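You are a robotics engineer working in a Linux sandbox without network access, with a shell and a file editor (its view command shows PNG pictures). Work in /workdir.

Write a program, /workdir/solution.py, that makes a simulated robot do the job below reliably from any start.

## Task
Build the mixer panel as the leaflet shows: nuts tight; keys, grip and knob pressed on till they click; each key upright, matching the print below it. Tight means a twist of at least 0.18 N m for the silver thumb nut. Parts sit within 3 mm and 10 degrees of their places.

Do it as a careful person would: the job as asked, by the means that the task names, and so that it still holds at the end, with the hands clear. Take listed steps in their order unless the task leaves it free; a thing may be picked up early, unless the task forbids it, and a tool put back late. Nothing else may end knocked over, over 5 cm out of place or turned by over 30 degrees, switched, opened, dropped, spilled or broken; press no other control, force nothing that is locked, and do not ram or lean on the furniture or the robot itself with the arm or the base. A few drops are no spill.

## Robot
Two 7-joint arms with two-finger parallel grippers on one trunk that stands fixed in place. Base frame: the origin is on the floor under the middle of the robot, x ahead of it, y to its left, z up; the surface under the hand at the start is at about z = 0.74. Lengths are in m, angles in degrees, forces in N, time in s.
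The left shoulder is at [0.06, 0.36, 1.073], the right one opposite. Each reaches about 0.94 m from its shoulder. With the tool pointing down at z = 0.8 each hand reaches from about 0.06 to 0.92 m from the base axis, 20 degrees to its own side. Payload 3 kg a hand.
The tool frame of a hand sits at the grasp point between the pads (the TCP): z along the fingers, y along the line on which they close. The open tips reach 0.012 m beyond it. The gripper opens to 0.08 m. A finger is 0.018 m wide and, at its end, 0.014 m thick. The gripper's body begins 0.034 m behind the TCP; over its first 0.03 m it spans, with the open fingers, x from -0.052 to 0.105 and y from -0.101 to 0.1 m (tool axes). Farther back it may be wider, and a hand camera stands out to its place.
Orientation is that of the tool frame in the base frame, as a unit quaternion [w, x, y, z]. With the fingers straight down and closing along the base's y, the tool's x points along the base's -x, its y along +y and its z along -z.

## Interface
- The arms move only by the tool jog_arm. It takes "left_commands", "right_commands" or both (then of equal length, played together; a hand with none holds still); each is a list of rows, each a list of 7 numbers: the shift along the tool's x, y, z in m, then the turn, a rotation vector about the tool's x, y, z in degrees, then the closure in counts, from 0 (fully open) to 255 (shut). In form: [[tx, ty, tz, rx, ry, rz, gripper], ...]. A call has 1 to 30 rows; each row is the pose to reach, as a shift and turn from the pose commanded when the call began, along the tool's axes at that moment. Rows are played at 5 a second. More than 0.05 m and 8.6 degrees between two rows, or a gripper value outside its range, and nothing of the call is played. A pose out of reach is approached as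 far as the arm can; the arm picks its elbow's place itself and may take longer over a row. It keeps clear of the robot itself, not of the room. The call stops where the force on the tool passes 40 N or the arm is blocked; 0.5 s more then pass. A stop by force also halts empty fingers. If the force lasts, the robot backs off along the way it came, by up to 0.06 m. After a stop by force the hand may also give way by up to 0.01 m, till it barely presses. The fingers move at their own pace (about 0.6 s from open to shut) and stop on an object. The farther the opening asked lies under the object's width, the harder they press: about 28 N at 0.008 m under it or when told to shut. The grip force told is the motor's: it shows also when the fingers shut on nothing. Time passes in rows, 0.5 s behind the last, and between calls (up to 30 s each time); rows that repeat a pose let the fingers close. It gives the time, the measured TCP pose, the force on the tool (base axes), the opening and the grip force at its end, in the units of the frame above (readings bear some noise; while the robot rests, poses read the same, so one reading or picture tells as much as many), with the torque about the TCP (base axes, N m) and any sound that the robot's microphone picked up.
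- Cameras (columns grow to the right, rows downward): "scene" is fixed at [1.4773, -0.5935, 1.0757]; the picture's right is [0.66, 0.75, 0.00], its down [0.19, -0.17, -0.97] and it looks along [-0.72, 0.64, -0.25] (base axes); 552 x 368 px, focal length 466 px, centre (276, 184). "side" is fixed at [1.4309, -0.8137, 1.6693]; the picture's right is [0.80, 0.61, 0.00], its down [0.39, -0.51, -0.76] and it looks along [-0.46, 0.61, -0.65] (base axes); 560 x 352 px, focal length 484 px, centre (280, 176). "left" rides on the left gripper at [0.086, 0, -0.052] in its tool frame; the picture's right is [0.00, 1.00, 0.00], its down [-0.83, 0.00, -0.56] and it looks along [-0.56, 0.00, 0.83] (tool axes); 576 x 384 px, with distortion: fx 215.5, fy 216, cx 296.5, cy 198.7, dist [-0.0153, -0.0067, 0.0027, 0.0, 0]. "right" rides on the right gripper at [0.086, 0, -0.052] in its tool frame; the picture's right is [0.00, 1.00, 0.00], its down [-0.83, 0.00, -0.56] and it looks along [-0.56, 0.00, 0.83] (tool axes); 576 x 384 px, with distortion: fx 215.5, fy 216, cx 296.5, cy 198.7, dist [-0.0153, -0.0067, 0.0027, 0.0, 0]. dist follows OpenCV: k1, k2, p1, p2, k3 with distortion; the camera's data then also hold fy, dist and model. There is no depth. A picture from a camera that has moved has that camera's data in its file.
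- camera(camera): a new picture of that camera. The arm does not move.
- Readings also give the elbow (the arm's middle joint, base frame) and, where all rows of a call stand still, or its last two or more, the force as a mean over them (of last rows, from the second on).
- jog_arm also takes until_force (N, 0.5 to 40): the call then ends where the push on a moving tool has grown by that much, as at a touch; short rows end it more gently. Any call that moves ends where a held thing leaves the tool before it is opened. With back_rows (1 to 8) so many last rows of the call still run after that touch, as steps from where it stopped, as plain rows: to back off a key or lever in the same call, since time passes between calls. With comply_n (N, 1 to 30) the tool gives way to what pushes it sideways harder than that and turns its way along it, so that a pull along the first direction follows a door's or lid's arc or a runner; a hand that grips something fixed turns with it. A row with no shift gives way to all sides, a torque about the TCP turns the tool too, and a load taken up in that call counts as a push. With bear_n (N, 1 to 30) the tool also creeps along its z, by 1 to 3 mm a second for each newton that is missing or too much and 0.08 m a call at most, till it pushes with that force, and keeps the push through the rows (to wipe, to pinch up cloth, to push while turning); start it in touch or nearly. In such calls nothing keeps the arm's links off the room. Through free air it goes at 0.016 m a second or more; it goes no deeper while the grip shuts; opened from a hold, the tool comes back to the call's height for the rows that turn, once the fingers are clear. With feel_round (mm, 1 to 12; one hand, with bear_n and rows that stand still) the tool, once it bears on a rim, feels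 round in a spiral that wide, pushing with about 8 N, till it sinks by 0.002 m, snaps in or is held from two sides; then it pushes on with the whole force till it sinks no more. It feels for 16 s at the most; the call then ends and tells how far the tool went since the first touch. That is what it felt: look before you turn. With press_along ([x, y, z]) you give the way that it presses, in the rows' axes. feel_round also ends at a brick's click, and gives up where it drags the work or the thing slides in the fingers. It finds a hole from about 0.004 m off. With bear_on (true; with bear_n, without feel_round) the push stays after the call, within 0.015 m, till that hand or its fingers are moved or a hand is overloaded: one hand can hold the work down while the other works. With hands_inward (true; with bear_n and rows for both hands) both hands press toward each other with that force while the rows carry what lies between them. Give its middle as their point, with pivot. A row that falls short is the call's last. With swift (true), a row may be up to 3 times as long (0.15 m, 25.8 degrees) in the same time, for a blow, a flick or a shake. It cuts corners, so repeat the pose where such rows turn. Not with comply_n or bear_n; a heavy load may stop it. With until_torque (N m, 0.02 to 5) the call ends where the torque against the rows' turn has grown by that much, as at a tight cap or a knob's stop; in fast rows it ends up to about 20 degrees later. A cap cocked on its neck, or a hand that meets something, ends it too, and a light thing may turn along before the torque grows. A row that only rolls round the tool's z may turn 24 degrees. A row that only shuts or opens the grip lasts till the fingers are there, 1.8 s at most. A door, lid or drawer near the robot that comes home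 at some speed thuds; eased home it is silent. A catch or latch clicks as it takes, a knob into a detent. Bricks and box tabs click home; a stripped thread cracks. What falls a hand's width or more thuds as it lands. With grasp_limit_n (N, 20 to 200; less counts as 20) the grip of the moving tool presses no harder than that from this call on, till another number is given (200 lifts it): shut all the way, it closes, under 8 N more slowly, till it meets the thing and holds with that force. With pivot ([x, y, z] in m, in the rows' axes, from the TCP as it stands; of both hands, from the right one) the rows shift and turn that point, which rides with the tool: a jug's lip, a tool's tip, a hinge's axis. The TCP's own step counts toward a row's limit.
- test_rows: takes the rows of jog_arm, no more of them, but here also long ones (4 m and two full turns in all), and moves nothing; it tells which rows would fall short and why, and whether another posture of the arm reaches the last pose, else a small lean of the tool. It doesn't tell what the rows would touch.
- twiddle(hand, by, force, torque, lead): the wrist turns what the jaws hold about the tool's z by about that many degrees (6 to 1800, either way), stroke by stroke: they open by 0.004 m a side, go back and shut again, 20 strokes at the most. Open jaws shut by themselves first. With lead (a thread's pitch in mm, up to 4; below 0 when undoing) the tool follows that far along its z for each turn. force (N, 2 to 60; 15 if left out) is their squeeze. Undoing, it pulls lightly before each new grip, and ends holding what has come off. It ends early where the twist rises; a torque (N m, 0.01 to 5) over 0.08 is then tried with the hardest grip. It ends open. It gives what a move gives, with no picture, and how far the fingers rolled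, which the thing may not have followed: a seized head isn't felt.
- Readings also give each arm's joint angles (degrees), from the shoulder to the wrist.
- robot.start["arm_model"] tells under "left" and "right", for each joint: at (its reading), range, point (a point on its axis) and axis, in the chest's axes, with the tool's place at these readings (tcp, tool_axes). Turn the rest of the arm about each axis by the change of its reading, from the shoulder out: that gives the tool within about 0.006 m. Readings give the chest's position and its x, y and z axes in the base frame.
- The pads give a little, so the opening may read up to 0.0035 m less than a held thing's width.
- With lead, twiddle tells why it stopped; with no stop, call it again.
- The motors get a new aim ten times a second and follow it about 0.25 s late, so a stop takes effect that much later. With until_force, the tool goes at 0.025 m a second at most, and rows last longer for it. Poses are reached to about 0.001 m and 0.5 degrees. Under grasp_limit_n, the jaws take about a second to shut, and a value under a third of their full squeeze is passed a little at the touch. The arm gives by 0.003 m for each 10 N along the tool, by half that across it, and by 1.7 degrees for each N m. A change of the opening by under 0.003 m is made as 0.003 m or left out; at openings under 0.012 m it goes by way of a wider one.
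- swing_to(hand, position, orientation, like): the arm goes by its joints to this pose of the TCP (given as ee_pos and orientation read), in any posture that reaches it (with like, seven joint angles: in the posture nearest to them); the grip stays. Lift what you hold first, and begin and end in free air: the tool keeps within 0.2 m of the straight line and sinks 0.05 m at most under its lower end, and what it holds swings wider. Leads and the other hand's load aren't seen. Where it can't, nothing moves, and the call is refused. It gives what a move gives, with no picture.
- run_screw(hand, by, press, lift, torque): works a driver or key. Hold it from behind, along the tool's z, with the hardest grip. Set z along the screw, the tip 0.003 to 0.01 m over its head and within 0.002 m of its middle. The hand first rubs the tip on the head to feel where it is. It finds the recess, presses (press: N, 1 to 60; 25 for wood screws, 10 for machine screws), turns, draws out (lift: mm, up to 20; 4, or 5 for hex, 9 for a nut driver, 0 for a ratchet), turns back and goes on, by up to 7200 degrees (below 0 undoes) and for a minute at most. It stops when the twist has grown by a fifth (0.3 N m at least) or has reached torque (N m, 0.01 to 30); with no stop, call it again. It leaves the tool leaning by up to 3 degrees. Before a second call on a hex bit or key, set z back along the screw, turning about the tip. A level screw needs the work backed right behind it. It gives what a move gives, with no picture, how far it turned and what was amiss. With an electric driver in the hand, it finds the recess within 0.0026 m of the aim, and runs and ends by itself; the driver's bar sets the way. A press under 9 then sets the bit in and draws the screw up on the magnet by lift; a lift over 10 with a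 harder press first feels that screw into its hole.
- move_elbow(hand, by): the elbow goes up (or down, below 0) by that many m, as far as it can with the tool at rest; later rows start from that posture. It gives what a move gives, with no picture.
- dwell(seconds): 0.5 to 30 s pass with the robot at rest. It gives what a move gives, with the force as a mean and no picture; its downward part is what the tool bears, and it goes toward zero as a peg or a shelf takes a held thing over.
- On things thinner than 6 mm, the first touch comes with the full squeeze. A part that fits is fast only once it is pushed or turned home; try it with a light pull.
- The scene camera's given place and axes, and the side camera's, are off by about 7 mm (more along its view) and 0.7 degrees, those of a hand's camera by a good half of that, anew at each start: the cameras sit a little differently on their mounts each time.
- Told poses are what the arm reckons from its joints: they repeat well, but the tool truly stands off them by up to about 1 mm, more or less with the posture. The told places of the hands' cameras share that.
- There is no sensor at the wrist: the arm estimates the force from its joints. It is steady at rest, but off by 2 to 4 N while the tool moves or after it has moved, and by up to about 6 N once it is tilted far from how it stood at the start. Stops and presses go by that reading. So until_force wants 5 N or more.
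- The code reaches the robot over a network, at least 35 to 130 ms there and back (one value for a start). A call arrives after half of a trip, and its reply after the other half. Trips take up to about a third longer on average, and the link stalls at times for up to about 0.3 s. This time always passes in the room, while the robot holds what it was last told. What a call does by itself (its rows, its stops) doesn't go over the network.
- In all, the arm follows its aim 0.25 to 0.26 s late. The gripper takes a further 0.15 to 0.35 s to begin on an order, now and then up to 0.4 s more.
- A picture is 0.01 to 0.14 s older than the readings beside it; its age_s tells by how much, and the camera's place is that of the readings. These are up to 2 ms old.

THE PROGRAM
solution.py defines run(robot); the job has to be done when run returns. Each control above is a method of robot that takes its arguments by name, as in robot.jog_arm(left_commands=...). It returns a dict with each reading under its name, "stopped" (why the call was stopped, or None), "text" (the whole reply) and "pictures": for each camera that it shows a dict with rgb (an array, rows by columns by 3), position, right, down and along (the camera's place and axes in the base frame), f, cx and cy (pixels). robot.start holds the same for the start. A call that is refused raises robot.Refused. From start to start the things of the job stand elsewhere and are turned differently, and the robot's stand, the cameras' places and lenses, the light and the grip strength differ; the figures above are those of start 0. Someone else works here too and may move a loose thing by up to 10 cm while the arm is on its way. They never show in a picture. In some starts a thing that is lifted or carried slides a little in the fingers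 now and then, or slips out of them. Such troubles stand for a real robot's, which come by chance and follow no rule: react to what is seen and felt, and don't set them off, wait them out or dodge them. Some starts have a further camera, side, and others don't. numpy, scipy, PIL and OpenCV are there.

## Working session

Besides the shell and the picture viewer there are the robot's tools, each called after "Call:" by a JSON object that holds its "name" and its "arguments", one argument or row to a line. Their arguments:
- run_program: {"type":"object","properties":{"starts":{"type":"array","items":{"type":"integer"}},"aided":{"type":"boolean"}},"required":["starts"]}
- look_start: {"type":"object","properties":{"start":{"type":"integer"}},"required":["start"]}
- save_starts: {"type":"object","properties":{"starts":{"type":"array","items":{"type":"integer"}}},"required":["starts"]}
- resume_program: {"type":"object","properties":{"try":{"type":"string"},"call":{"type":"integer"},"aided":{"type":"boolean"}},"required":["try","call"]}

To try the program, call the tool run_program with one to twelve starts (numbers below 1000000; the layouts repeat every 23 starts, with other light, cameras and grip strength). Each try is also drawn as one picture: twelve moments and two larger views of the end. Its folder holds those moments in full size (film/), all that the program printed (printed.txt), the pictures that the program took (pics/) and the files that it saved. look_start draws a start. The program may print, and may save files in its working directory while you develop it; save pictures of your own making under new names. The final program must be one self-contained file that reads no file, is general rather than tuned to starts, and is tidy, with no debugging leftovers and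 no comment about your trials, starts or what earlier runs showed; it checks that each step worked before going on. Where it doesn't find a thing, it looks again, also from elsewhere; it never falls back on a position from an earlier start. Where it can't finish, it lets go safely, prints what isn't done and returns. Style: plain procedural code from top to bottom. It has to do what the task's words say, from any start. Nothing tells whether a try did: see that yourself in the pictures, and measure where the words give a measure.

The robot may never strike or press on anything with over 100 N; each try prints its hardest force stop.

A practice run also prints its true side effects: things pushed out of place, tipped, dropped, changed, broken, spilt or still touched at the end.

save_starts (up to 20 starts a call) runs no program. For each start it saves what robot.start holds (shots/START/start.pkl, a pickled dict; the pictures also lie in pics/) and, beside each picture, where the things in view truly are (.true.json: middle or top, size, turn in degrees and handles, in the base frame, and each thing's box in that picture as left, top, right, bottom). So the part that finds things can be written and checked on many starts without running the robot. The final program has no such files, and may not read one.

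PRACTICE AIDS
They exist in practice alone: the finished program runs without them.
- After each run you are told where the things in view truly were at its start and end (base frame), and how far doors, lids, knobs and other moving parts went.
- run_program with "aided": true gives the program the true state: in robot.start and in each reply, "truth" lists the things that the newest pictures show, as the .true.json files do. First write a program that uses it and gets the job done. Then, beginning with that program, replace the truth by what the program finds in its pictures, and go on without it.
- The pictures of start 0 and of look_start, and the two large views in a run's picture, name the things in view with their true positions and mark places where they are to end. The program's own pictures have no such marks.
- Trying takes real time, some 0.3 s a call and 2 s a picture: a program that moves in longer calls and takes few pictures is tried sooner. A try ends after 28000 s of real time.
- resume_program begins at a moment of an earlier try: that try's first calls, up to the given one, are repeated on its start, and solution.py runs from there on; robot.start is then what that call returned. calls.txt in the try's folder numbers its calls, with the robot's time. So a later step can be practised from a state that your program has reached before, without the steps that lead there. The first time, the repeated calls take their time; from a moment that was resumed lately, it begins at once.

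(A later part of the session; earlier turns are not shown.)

View /workdir/v/scene.png

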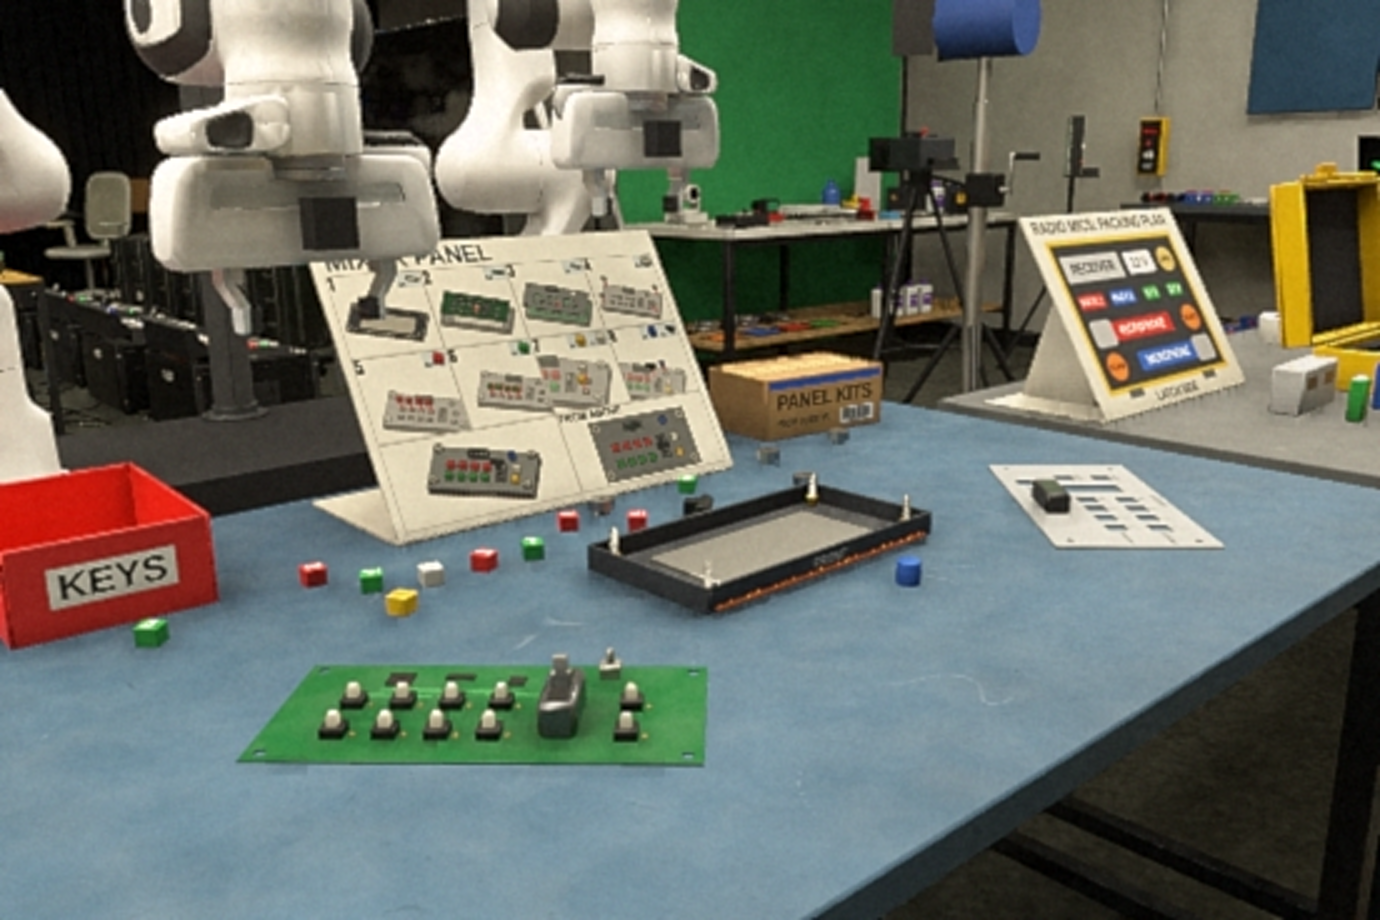

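View /workdir/v/left.png

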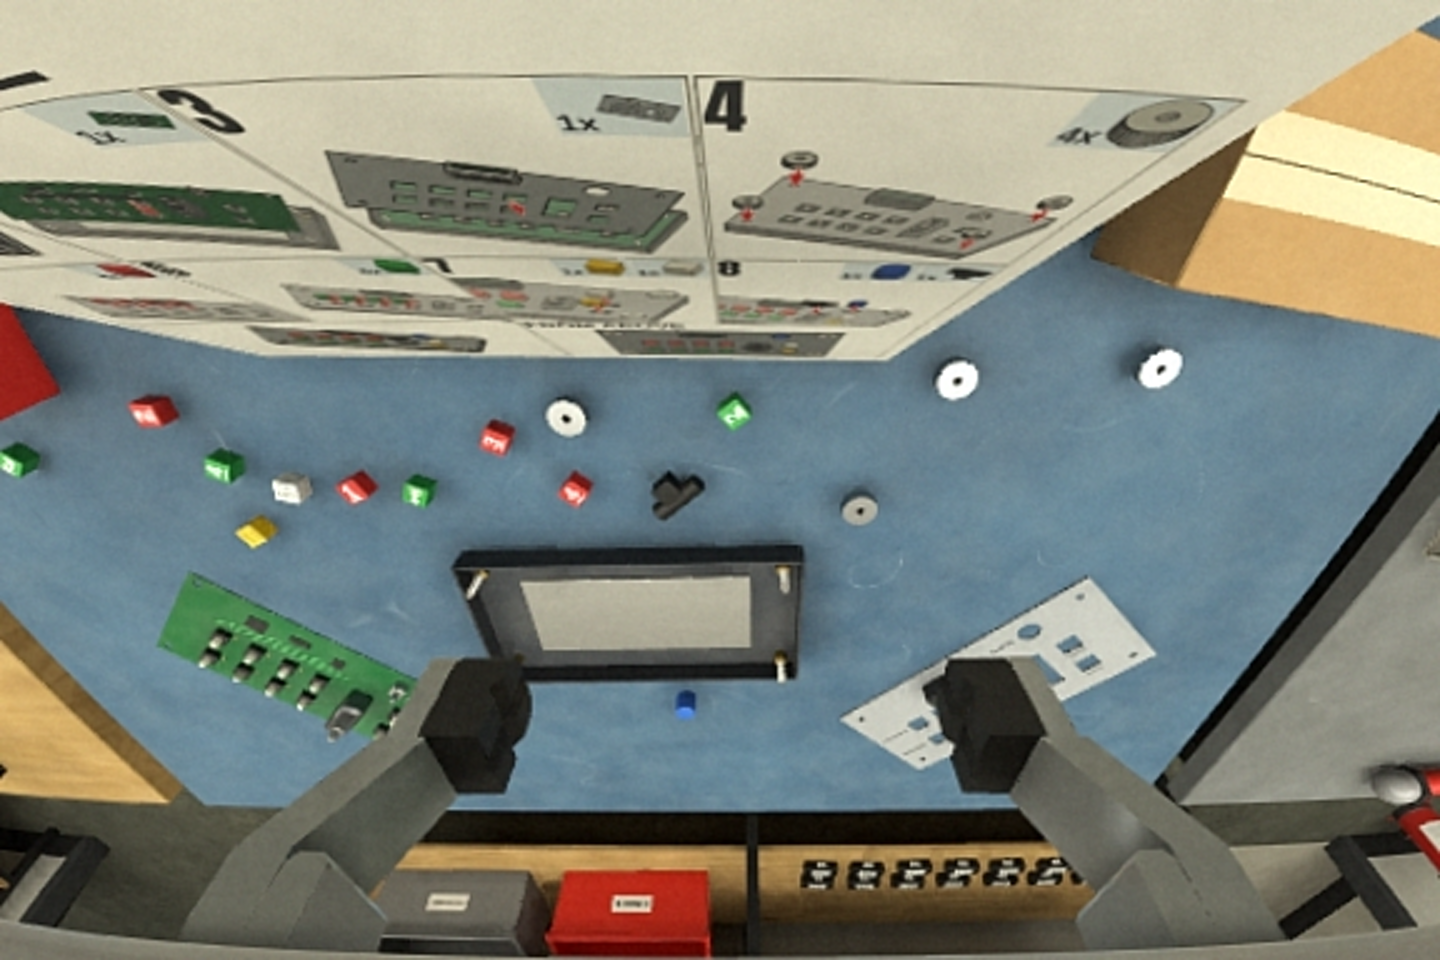

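View /workdir/v/side.png

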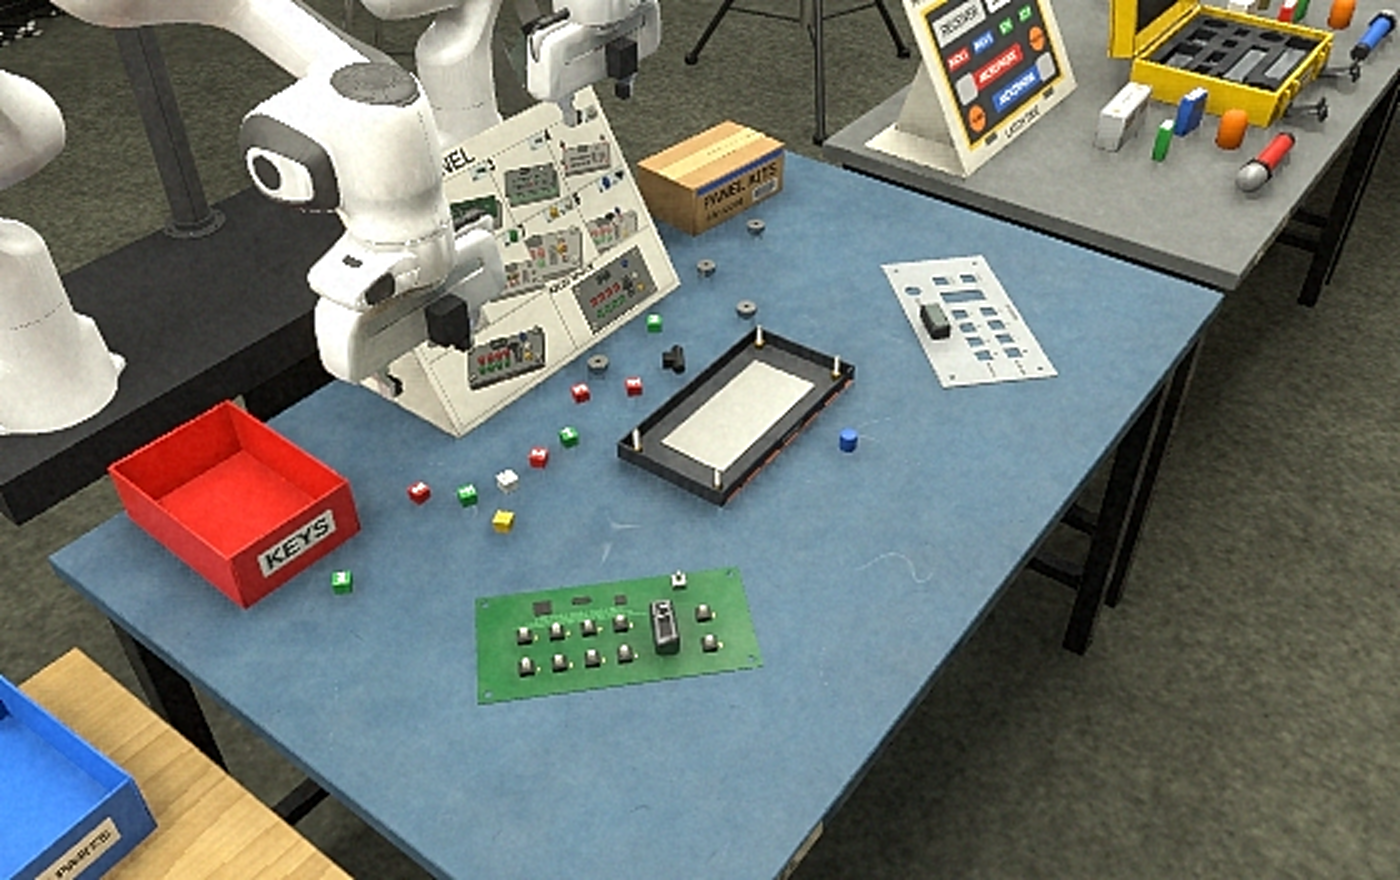

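```bash
cd /workdir; python3 - <<'E'
import pickle,cv2,numpy as np,json,glob,os
for c in ['side','scene','left','right']:
  ims=[]
  for i in range(24):
    f=f'shots/{i}/pics/000_{c}.png'
    im=cv2.imread(f) if os.path.exists(f) else np.zeros((300,500,3),np.uint8)
    im=cv2.resize(im,(560,360)); cv2.putText(im,str(i),(5,25),0,0.8,(0,255,255),2); ims.append(im)
  for k in range(2):
    cv2.imwrite(f'v/m_{c}{k}.png',np.vstack([np.hstack(ims[k*12+r*3:k*12+r*3+3]) for r in range(4)]))
for i in range(26):
    s=pickle.load(open(f'shots/{i}/start.pkl','rb'))
    th={}
    for f in glob.glob(f'shots/{i}/pics/*.true.json'):
        for t in json.load(open(f))['things']:
            th[(t['name'],tuple(t['centre']))]=t
    print('==',i,s['left_ee_pos'],s['right_ee_pos'],s['chest position'],s['chest axes'][0],s['pictures']['left']['f'],s['pictures']['right']['f'],s['pictures']['left']['rgb'].shape)
    for k,t in sorted(th.items()):
        if i<2 or t['name'] in('panel chassis','circuit board','face plate') or ('key' not in t['name'] and 'nut' not in t['name']): print('  ',t['name'],t['centre'],t['size'],t['yaw'],t['tilt'],t['foot_top_z'])
    from collections import Counter
    print('  ',dict(Counter(k[0] for k in th)))
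E
```

```text
== 0 [0.4928, 0.2057, 1.0425] [0.6477, -0.2322, 0.9792] [-0.0001, -0.0001, 1.0732] [1.0, 0.0004, 0.0] 215.5 215.5 (384, 576, 3)
   circuit board [0.87, -0.233, 0.763] [0.276, 0.136, 0.046] 46.0 0 [0.74, 0.786]
   face plate [0.888, 0.472, 0.752] [0.29, 0.15, 0.025] 136.0 0 [0.74, 0.765]
   green key cap [0.569, 0.203, 0.748] [0.018, 0.018, 0.016] -141.0 0 [0.74, 0.756]
   green key cap [0.604, -0.357, 0.748] [0.018, 0.018, 0.016] 45.0 0 [0.74, 0.756]
   green key cap [0.612, -0.185, 0.748] [0.018, 0.018, 0.016] 154.0 0 [0.74, 0.756]
   green key cap [0.635, -0.041, 0.748] [0.018, 0.018, 0.016] -115.0 0 [0.74, 0.756]
   panel chassis [0.771, 0.117, 0.76] [0.29, 0.15, 0.041] 91.0 0 [0.74, 0.781]
   red key cap [0.565, -0.214, 0.748] [0.018, 0.018, 0.016] 177.0 0 [0.74, 0.756]
   red key cap [0.589, 0.031, 0.748] [0.018, 0.018, 0.016] 153.0 0 [0.74, 0.756]
   red key cap [0.632, -0.089, 0.748] [0.018, 0.018, 0.016] 114.0 0 [0.74, 0.756]
   red key cap [0.634, 0.081, 0.748] [0.018, 0.018, 0.016] 138.0 0 [0.74, 0.756]
   silver thumb nut [0.533, 0.487, 0.748] [0.026, 0.026, 0.017] 114.0 0 [0.74, 0.757]
   silver thumb nut [0.542, 0.353, 0.748] [0.026, 0.026, 0.017] -43.0 0 [0.74, 0.757]
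   silver thumb nut [0.571, 0.087, 0.748] [0.026, 0.026, 0.017] 155.0 0 [0.74, 0.757]
   silver thumb nut [0.65, 0.301, 0.748] [0.026, 0.026, 0.017] -2.0 0 [0.74, 0.757]
   white key cap [0.632, -0.141, 0.748] [0.018, 0.018, 0.016] -104.0 0 [0.74, 0.756]
   {'panel chassis': 1, 'circuit board': 1, 'face plate': 1, 'silver thumb nut': 4, 'red key cap': 4, 'green key cap': 4, 'white key cap': 1}
== 1 [0.4603, 0.2811, 0.9808] [0.5762, -0.187, 1.039] [-0.0, 0.0001, 1.073] [1.0, 0.0004, 0.0] 215.5 215.5 (384, 576, 3)
   circuit board [0.804, -0.147, 0.763] [0.276, 0.136, 0.046] 175.0 0 [0.74, 0.786]
   face plate [0.641, 0.55, 0.752] [0.29, 0.15, 0.025] 97.0 0 [0.74, 0.765]
   green key cap [0.358, -0.046, 0.748] [0.018, 0.018, 0.016] -170.0 0 [0.74, 0.756]
   green key cap [0.547, 0.187, 0.748] [0.018, 0.018, 0.016] -53.0 0 [0.74, 0.756]
   green key cap [0.553, 0.047, 0.748] [0.018, 0.018, 0.016] -117.0 0 [0.74, 0.756]
   green key cap [0.599, -0.135, 0.748] [0.018, 0.018, 0.016] -172.0 0 [0.74, 0.756]
   panel chassis [0.767, 0.188, 0.76] [0.29, 0.15, 0.041] 97.0 0 [0.74, 0.781]
   red key cap [0.529, -0.3, 0.748] [0.018, 0.018, 0.016] -154.0 0 [0.74, 0.756]
   red key cap [0.589, 0.332, 0.748] [0.018, 0.018, 0.016] 11.0 0 [0.74, 0.756]
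   red key cap [0.637, 0.249, 0.748] [0.018, 0.018, 0.016] 158.0 0 [0.74, 0.756]
   red key cap [0.851, -0.021, 0.748] [0.018, 0.018, 0.016] -96.0 0 [0.74, 0.756]
   silver thumb nut [0.488, 0.391, 0.748] [0.026, 0.026, 0.017] -130.0 0 [0.74, 0.757]
   silver thumb nut [0.51, 0.469, 0.748] [0.026, 0.026, 0.017] -81.0 0 [0.74, 0.757]
   silver thumb nut [0.589, 0.123, 0.748] [0.026, 0.026, 0.017] -40.0 0 [0.74, 0.757]
   silver thumb nut [0.639, 0.171, 0.748] [0.026, 0.026, 0.017] 92.0 0 [0.74, 0.757]
   white key cap [0.377, -0.082, 0.748] [0.018, 0.018, 0.016] -6.0 0 [0.74, 0.756]
   {'panel chassis': 1, 'circuit board': 1, 'face plate': 1, 'silver thumb nut': 4, 'red key cap': 4, 'green key cap': 4, 'white key cap': 1}
== 2 [0.6811, 0.1228, 1.0611] [0.5386, -0.2863, 1.0073] [-0.0003, 0.0001, 1.0728] [1.0, 0.0004, 0.0] 215.5 215.5 (384, 576, 3)
   circuit board [0.901, -0.305, 0.763] [0.276, 0.136, 0.046] 82.0 0 [0.74, 0.786]
   face plate [0.908, 0.339, 0.752] [0.29, 0.15, 0.025] -157.0 0 [0.74, 0.765]
   panel chassis [0.857, 0.009, 0.76] [0.29, 0.15, 0.041] -176.0 0 [0.74, 0.781]
   {'panel chassis': 1, 'circuit board': 1, 'face plate': 1, 'silver thumb nut': 4, 'red key cap': 4, 'green key cap': 4, 'white key cap': 1}
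== 3 [0.4818, 0.0566, 1.0074] [0.4104, -0.36, 1.0561] [0.0002, 0.0001, 1.073] [1.0, 0.0004, 0.0] 215.5 215.5 (384, 576, 3)
   circuit board [0.916, -0.409, 0.763] [0.276, 0.136, 0.046] -164.0 0 [0.74, 0.786]
   face plate [0.731, 0.305, 0.752] [0.29, 0.15, 0.025] 114.0 0 [0.74, 0.765]
   panel chassis [0.823, -0.1, 0.76] [0.29, 0.15, 0.041] -171.0 0 [0.74, 0.781]
   {'panel chassis': 1, 'circuit board': 1, 'face plate': 1, 'silver thumb nut': 4, 'red key cap': 4, 'green key cap': 4, 'white key cap': 1}
== 4 [0.5115, 0.153, 0.9928] [0.5389, -0.4089, 1.0299] [-0.0, 0.0001, 1.0731] [1.0, -0.0002, 0.0] 215.5 215.5 (384, 576, 3)
   circuit board [0.518, 0.089, 0.763] [0.276, 0.136, 0.046] 104.0 0 [0.74, 0.786]
   face plate [0.679, -0.664, 0.752] [0.29, 0.15, 0.025] -82.0 0 [0.74, 0.765]
   panel chassis [0.506, -0.232, 0.76] [0.29, 0.15, 0.041] 177.0 0 [0.74, 0.781]
   {'panel chassis': 1, 'circuit board': 1, 'face plate': 1, 'silver thumb nut': 4, 'red key cap': 4, 'green key cap': 4, 'white key cap': 1}
== 5 [0.625, 0.162, 0.9954] [0.5657, -0.2725, 1.0314] [0.0001, 0.0001, 1.0731] [1.0, 0.0004, 0.0] 215.5 215.5 (384, 576, 3)
   circuit board [0.933, -0.268, 0.763] [0.276, 0.136, 0.046] 124.0 0 [0.74, 0.786]
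   face plate [0.899, 0.412, 0.752] [0.29, 0.15, 0.025] 107.0 0 [0.74, 0.765]
   panel chassis [0.907, 0.075, 0.76] [0.29, 0.15, 0.041] 17.0 0 [0.74, 0.781]
   {'panel chassis': 1, 'circuit board': 1, 'face plate': 1, 'silver thumb nut': 4, 'red key cap': 4, 'green key cap': 4, 'white key cap': 1}
== 6 [0.5771, 0.1338, 1.0148] [0.5113, -0.2485, 1.0025] [-0.0, -0.0, 1.0729] [1.0, 0.0, 0.0] 215.5 215.5 (384, 576, 3)
   circuit board [0.81, -0.373, 0.763] [0.276, 0.136, 0.046] 104.0 0 [0.74, 0.786]
   face plate [0.815, 0.323, 0.752] [0.29, 0.15, 0.025] -140.0 0 [0.74, 0.765]
   panel chassis [0.745, 0.022, 0.76] [0.29, 0.15, 0.041] 163.0 0 [0.74, 0.781]
   {'panel chassis': 1, 'circuit board': 1, 'face plate': 1, 'silver thumb nut': 4, 'red key cap': 4, 'green key cap': 4, 'white key cap': 1}
== 7 [0.6059, 0.1896, 0.9892] [0.5322, -0.2136, 1.0226] [-0.0001, 0.0002, 1.0729] [1.0, 0.0004, 0.0] 215.5 215.5 (384, 576, 3)
   circuit board [0.783, -0.414, 0.763] [0.276, 0.136, 0.046] 2.0 0 [0.74, 0.786]
   face plate [0.823, 0.406, 0.752] [0.29, 0.15, 0.025] -19.0 0 [0.74, 0.765]
   panel chassis [0.669, 0.006, 0.76] [0.29, 0.15, 0.041] 84.0 0 [0.74, 0.781]
   {'panel chassis': 1, 'circuit board': 1, 'face plate': 1, 'silver thumb nut': 4, 'red key cap': 4, 'green key cap': 4, 'white key cap': 1}
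== 8 [0.4951, 0.2187, 1.012] [0.4556, -0.2598, 0.9789] [-0.0001, 0.0001, 1.0729] [1.0, -0.0002, 0.0] 215.5 215.5 (384, 576, 3)
   circuit board [0.462, 0.127, 0.763] [0.276, 0.136, 0.046] 179.0 0 [0.74, 0.786]
   face plate [0.484, -0.471, 0.752] [0.29, 0.15, 0.025] -172.0 0 [0.74, 0.765]
   panel chassis [0.414, -0.137, 0.76] [0.29, 0.15, 0.041] -28.0 0 [0.74, 0.781]
   {'panel chassis': 1, 'circuit board': 1, 'face plate': 1, 'silver thumb nut': 4, 'red key cap': 4, 'green key cap': 4, 'white key cap': 1}
== 9 [0.4922, 0.1848, 0.989] [0.5243, -0.3231, 1.0088] [0.0001, 0.0001, 1.073] [1.0, 0.0004, 0.0] 215.5 215.5 (384, 576, 3)
   circuit board [0.923, -0.308, 0.763] [0.276, 0.136, 0.046] 81.0 0 [0.74, 0.786]
   face plate [0.849, 0.343, 0.752] [0.29, 0.15, 0.025] 79.0 0 [0.74, 0.765]
   panel chassis [0.789, 0.053, 0.76] [0.29, 0.15, 0.041] -175.0 0 [0.74, 0.781]
   {'panel chassis': 1, 'circuit board': 1, 'face plate': 1, 'silver thumb nut': 4, 'red key cap': 4, 'green key cap': 4, 'white key cap': 1}
== 10 [0.5909, 0.3594, 0.9796] [0.6465, -0.2427, 0.9995] [-0.0001, 0.0001, 1.0731] [1.0, 0.0004, 0.0] 215.5 215.5 (384, 576, 3)
   circuit board [0.785, -0.166, 0.763] [0.276, 0.136, 0.046] -2.0 0 [0.74, 0.786]
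   face plate [0.828, 0.533, 0.752] [0.29, 0.15, 0.025] -114.0 0 [0.74, 0.765]
   panel chassis [0.715, 0.16, 0.76] [0.29, 0.15, 0.041] 90.0 0 [0.74, 0.781]
   {'panel chassis': 1, 'circuit board': 1, 'face plate': 1, 'silver thumb nut': 4, 'red key cap': 4, 'green key cap': 4, 'white key cap': 1}
== 11 [0.5376, 0.0774, 0.9846] [0.5595, -0.3712, 1.0274] [0.0, 0.0001, 1.0729] [1.0, 0.0004, 0.0] 215.5 215.5 (384, 576, 3)
   circuit board [0.728, -0.352, 0.763] [0.276, 0.136, 0.046] 68.0 0 [0.74, 0.786]
   face plate [0.696, 0.339, 0.752] [0.29, 0.15, 0.025] -3.0 0 [0.74, 0.765]
   panel chassis [0.715, -0.032, 0.76] [0.29, 0.15, 0.041] -177.0 0 [0.74, 0.781]
   {'panel chassis': 1, 'circuit board': 1, 'face plate': 1, 'silver thumb nut': 4, 'red key cap': 4, 'green key cap': 4, 'white key cap': 1}
== 12 [0.6313, 0.2343, 1.0447] [0.5039, -0.1802, 0.9959] [-0.0, 0.0001, 1.073] [1.0, 0.0004, 0.0] 215.5 215.5 (384, 576, 3)
   circuit board [0.956, -0.282, 0.763] [0.276, 0.136, 0.046] -100.0 0 [0.74, 0.786]
   face plate [0.917, 0.419, 0.752] [0.29, 0.15, 0.025] -101.0 0 [0.74, 0.765]
   panel chassis [0.843, 0.074, 0.76] [0.29, 0.15, 0.041] 79.0 0 [0.74, 0.781]
   {'panel chassis': 1, 'circuit board': 1, 'face plate': 1, 'silver thumb nut': 4, 'red key cap': 4, 'green key cap': 4, 'white key cap': 1}
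== 13 [0.4977, 0.2032, 0.9977] [0.6186, -0.2224, 1.0439] [0.0002, -0.0001, 1.0729] [1.0, 0.0, 0.0] 215.5 215.5 (384, 576, 3)
   circuit board [0.775, -0.243, 0.763] [0.276, 0.136, 0.046] 130.0 0 [0.74, 0.786]
   face plate [0.693, 0.443, 0.752] [0.29, 0.15, 0.025] -16.0 0 [0.74, 0.765]
   panel chassis [0.782, 0.171, 0.76] [0.29, 0.15, 0.041] -162.0 0 [0.74, 0.781]
   {'panel chassis': 1, 'circuit board': 1, 'face plate': 1, 'silver thumb nut': 4, 'red key cap': 4, 'green key cap': 4, 'white key cap': 1}
== 14 [0.5716, 0.2199, 1.0345] [0.5822, -0.2628, 1.0853] [-0.0002, -0.0001, 1.0729] [1.0, -0.0002, 0.0] 215.5 215.5 (384, 576, 3)
   circuit board [0.53, 0.07, 0.763] [0.276, 0.136, 0.046] 2.0 0 [0.74, 0.786]
   face plate [0.568, -0.629, 0.752] [0.29, 0.15, 0.025] -140.0 0 [0.74, 0.765]
   panel chassis [0.549, -0.137, 0.76] [0.29, 0.15, 0.041] 162.0 0 [0.74, 0.781]
   {'panel chassis': 1, 'circuit board': 1, 'face plate': 1, 'silver thumb nut': 4, 'red key cap': 4, 'green key cap': 4, 'white key cap': 1}
== 15 [0.6321, 0.2244, 0.9877] [0.5023, -0.3262, 1.05] [0.0002, -0.0, 1.0729] [1.0, 0.0004, 0.0] 215.5 215.5 (384, 576, 3)
   circuit board [0.9, -0.354, 0.763] [0.276, 0.136, 0.046] 15.0 0 [0.74, 0.786]
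   face plate [0.817, 0.241, 0.752] [0.29, 0.15, 0.025] -7.0 0 [0.74, 0.765]
   panel chassis [0.843, -0.09, 0.76] [0.29, 0.15, 0.041] 165.0 0 [0.74, 0.781]
   {'panel chassis': 1, 'circuit board': 1, 'face plate': 1, 'silver thumb nut': 4, 'red key cap': 4, 'green key cap': 4, 'white key cap': 1}
== 16 [0.5943, 0.3152, 1.0544] [0.6021, -0.2901, 1.0363] [0.0, -0.0001, 1.0729] [1.0, 0.0004, 0.0] 215.5 215.5 (384, 576, 3)
   circuit board [0.953, -0.334, 0.763] [0.276, 0.136, 0.046] -94.0 0 [0.74, 0.786]
   face plate [0.912, 0.467, 0.752] [0.29, 0.15, 0.025] 106.0 0 [0.74, 0.765]
   panel chassis [0.889, 0.093, 0.76] [0.29, 0.15, 0.041] -130.0 0 [0.74, 0.781]
   {'panel chassis': 1, 'circuit board': 1, 'face plate': 1, 'silver thumb nut': 4, 'red key cap': 4, 'green key cap': 4, 'white key cap': 1}
== 17 [0.6685, 0.1375, 1.0304] [0.4955, -0.3181, 1.089] [0.0001, 0.0001, 1.0731] [1.0, 0.0004, 0.0] 215.5 215.5 (384, 576, 3)
   circuit board [0.769, -0.379, 0.763] [0.276, 0.136, 0.046] 83.0 0 [0.74, 0.786]
   face plate [0.835, 0.281, 0.752] [0.29, 0.15, 0.025] 172.0 0 [0.74, 0.765]
   panel chassis [0.827, -0.006, 0.76] [0.29, 0.15, 0.041] 132.0 0 [0.74, 0.781]
   {'panel chassis': 1, 'circuit board': 1, 'face plate': 1, 'silver thumb nut': 4, 'red key cap': 4, 'green key cap': 4, 'white key cap': 1}
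== 18 [0.6115, 0.1361, 1.0302] [0.4484, -0.3382, 1.0097] [0.0, -0.0, 1.0731] [1.0, 0.0004, 0.0] 215.5 215.5 (384, 576, 3)
   circuit board [0.832, -0.403, 0.763] [0.276, 0.136, 0.046] 73.0 0 [0.74, 0.786]
   face plate [0.81, 0.332, 0.752] [0.29, 0.15, 0.025] 40.0 0 [0.74, 0.765]
   panel chassis [0.845, 0.011, 0.76] [0.29, 0.15, 0.041] -83.0 0 [0.74, 0.781]
   {'panel chassis': 1, 'circuit board': 1, 'face plate': 1, 'silver thumb nut': 4, 'red key cap': 4, 'green key cap': 4, 'white key cap': 1}
== 19 [0.6357, 0.2142, 1.0548] [0.528, -0.2556, 1.0394] [0.0, 0.0001, 1.073] [1.0, 0.0, 0.0] 215.5 215.5 (384, 576, 3)
   circuit board [0.494, 0.156, 0.763] [0.276, 0.136, 0.046] -33.0 0 [0.74, 0.786]
   face plate [0.527, -0.562, 0.752] [0.29, 0.15, 0.025] 152.0 0 [0.74, 0.765]
   panel chassis [0.488, -0.259, 0.76] [0.29, 0.15, 0.041] 164.0 0 [0.74, 0.781]
   {'panel chassis': 1, 'circuit board': 1, 'face plate': 1, 'silver thumb nut': 4, 'red key cap': 4, 'green key cap': 4, 'white key cap': 1}
== 20 [0.5002, 0.2058, 1.0751] [0.485, -0.2279, 1.0601] [-0.0001, 0.0001, 1.0731] [1.0, 0.0004, 0.0] 215.5 215.5 (384, 576, 3)
   circuit board [0.862, -0.166, 0.763] [0.276, 0.136, 0.046] -93.0 0 [0.74, 0.786]
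   face plate [0.862, 0.516, 0.752] [0.29, 0.15, 0.025] -114.0 0 [0.74, 0.765]
   panel chassis [0.874, 0.154, 0.76] [0.29, 0.15, 0.041] -152.0 0 [0.74, 0.781]
   {'panel chassis': 1, 'circuit board': 1, 'face plate': 1, 'silver thumb nut': 4, 'red key cap': 4, 'green key cap': 4, 'white key cap': 1}
== 21 [0.533, 0.0783, 0.9849] [0.5061, -0.3528, 0.9903] [-0.0, 0.0001, 1.073] [1.0, 0.0004, 0.0] 215.5 215.5 (384, 576, 3)
   circuit board [0.81, -0.449, 0.763] [0.276, 0.136, 0.046] 54.0 0 [0.74, 0.786]
   face plate [0.816, 0.323, 0.752] [0.29, 0.15, 0.025] -84.0 0 [0.74, 0.765]
   panel chassis [0.701, -0.065, 0.76] [0.29, 0.15, 0.041] -87.0 0 [0.74, 0.781]
   {'panel chassis': 1, 'circuit board': 1, 'face plate': 1, 'silver thumb nut': 4, 'red key cap': 4, 'green key cap': 4, 'white key cap': 1}
== 22 [0.6123, 0.3061, 1.0229] [0.4783, -0.2285, 1.0786] [0.0001, 0.0001, 1.0729] [1.0, 0.0004, 0.0] 215.5 215.5 (384, 576, 3)
   circuit board [0.891, -0.281, 0.763] [0.276, 0.136, 0.046] 44.0 0 [0.74, 0.786]
   face plate [0.807, 0.418, 0.752] [0.29, 0.15, 0.025] -67.0 0 [0.74, 0.765]
   panel chassis [0.736, 0.081, 0.76] [0.29, 0.15, 0.041] 80.0 0 [0.74, 0.781]
   {'panel chassis': 1, 'circuit board': 1, 'face plate': 1, 'silver thumb nut': 4, 'red key cap': 4, 'green key cap': 4, 'white key cap': 1}
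== 23 [0.4865, 0.2488, 1.0658] [0.5806, -0.1748, 1.0831] [-0.0001, 0.0003, 1.0729] [1.0, 0.0004, 0.0] 215.5 215.5 (384, 576, 3)
   circuit board [0.87, -0.233, 0.763] [0.276, 0.136, 0.046] 46.0 0 [0.74, 0.786]
   face plate [0.888, 0.472, 0.752] [0.29, 0.15, 0.025] 136.0 0 [0.74, 0.765]
   panel chassis [0.771, 0.117, 0.76] [0.29, 0.15, 0.041] 91.0 0 [0.74, 0.781]
   {'panel chassis': 1, 'circuit board': 1, 'face plate': 1, 'silver thumb nut': 4, 'red key cap': 4, 'green key cap': 4, 'white key cap': 1}
== 24 [0.4717, 0.3362, 1.0417] [0.4777, -0.0833, 1.0731] [-0.0001, 0.0001, 1.073] [1.0, 0.0004, 0.0] 215.5 215.5 (384, 576, 3)
   circuit board [0.804, -0.147, 0.763] [0.276, 0.136, 0.046] 175.0 0 [0.74, 0.786]
   face plate [0.641, 0.55, 0.752] [0.29, 0.15, 0.025] 97.0 0 [0.74, 0.765]
   panel chassis [0.767, 0.188, 0.76] [0.29, 0.15, 0.041] 97.0 0 [0.74, 0.781]
   {'panel chassis': 1, 'circuit board': 1, 'face plate': 1, 'silver thumb nut': 4, 'red key cap': 4, 'green key cap': 4, 'white key cap': 1}
== 25 [0.5161, 0.1583, 1.0194] [0.5327, -0.2739, 1.0014] [0.0001, 0.0, 1.073] [1.0, 0.0004, 0.0] 215.5 215.5 (384, 576, 3)
   circuit board [0.901, -0.305, 0.763] [0.276, 0.136, 0.046] 82.0 0 [0.74, 0.786]
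   face plate [0.908, 0.339, 0.752] [0.29, 0.15, 0.025] -157.0 0 [0.74, 0.765]
   panel chassis [0.857, 0.009, 0.76] [0.29, 0.15, 0.041] -176.0 0 [0.74, 0.781]
   {'panel chassis': 1, 'circuit board': 1, 'face plate': 1, 'silver thumb nut': 4, 'red key cap': 4, 'green key cap': 4, 'white key cap': 1}
```

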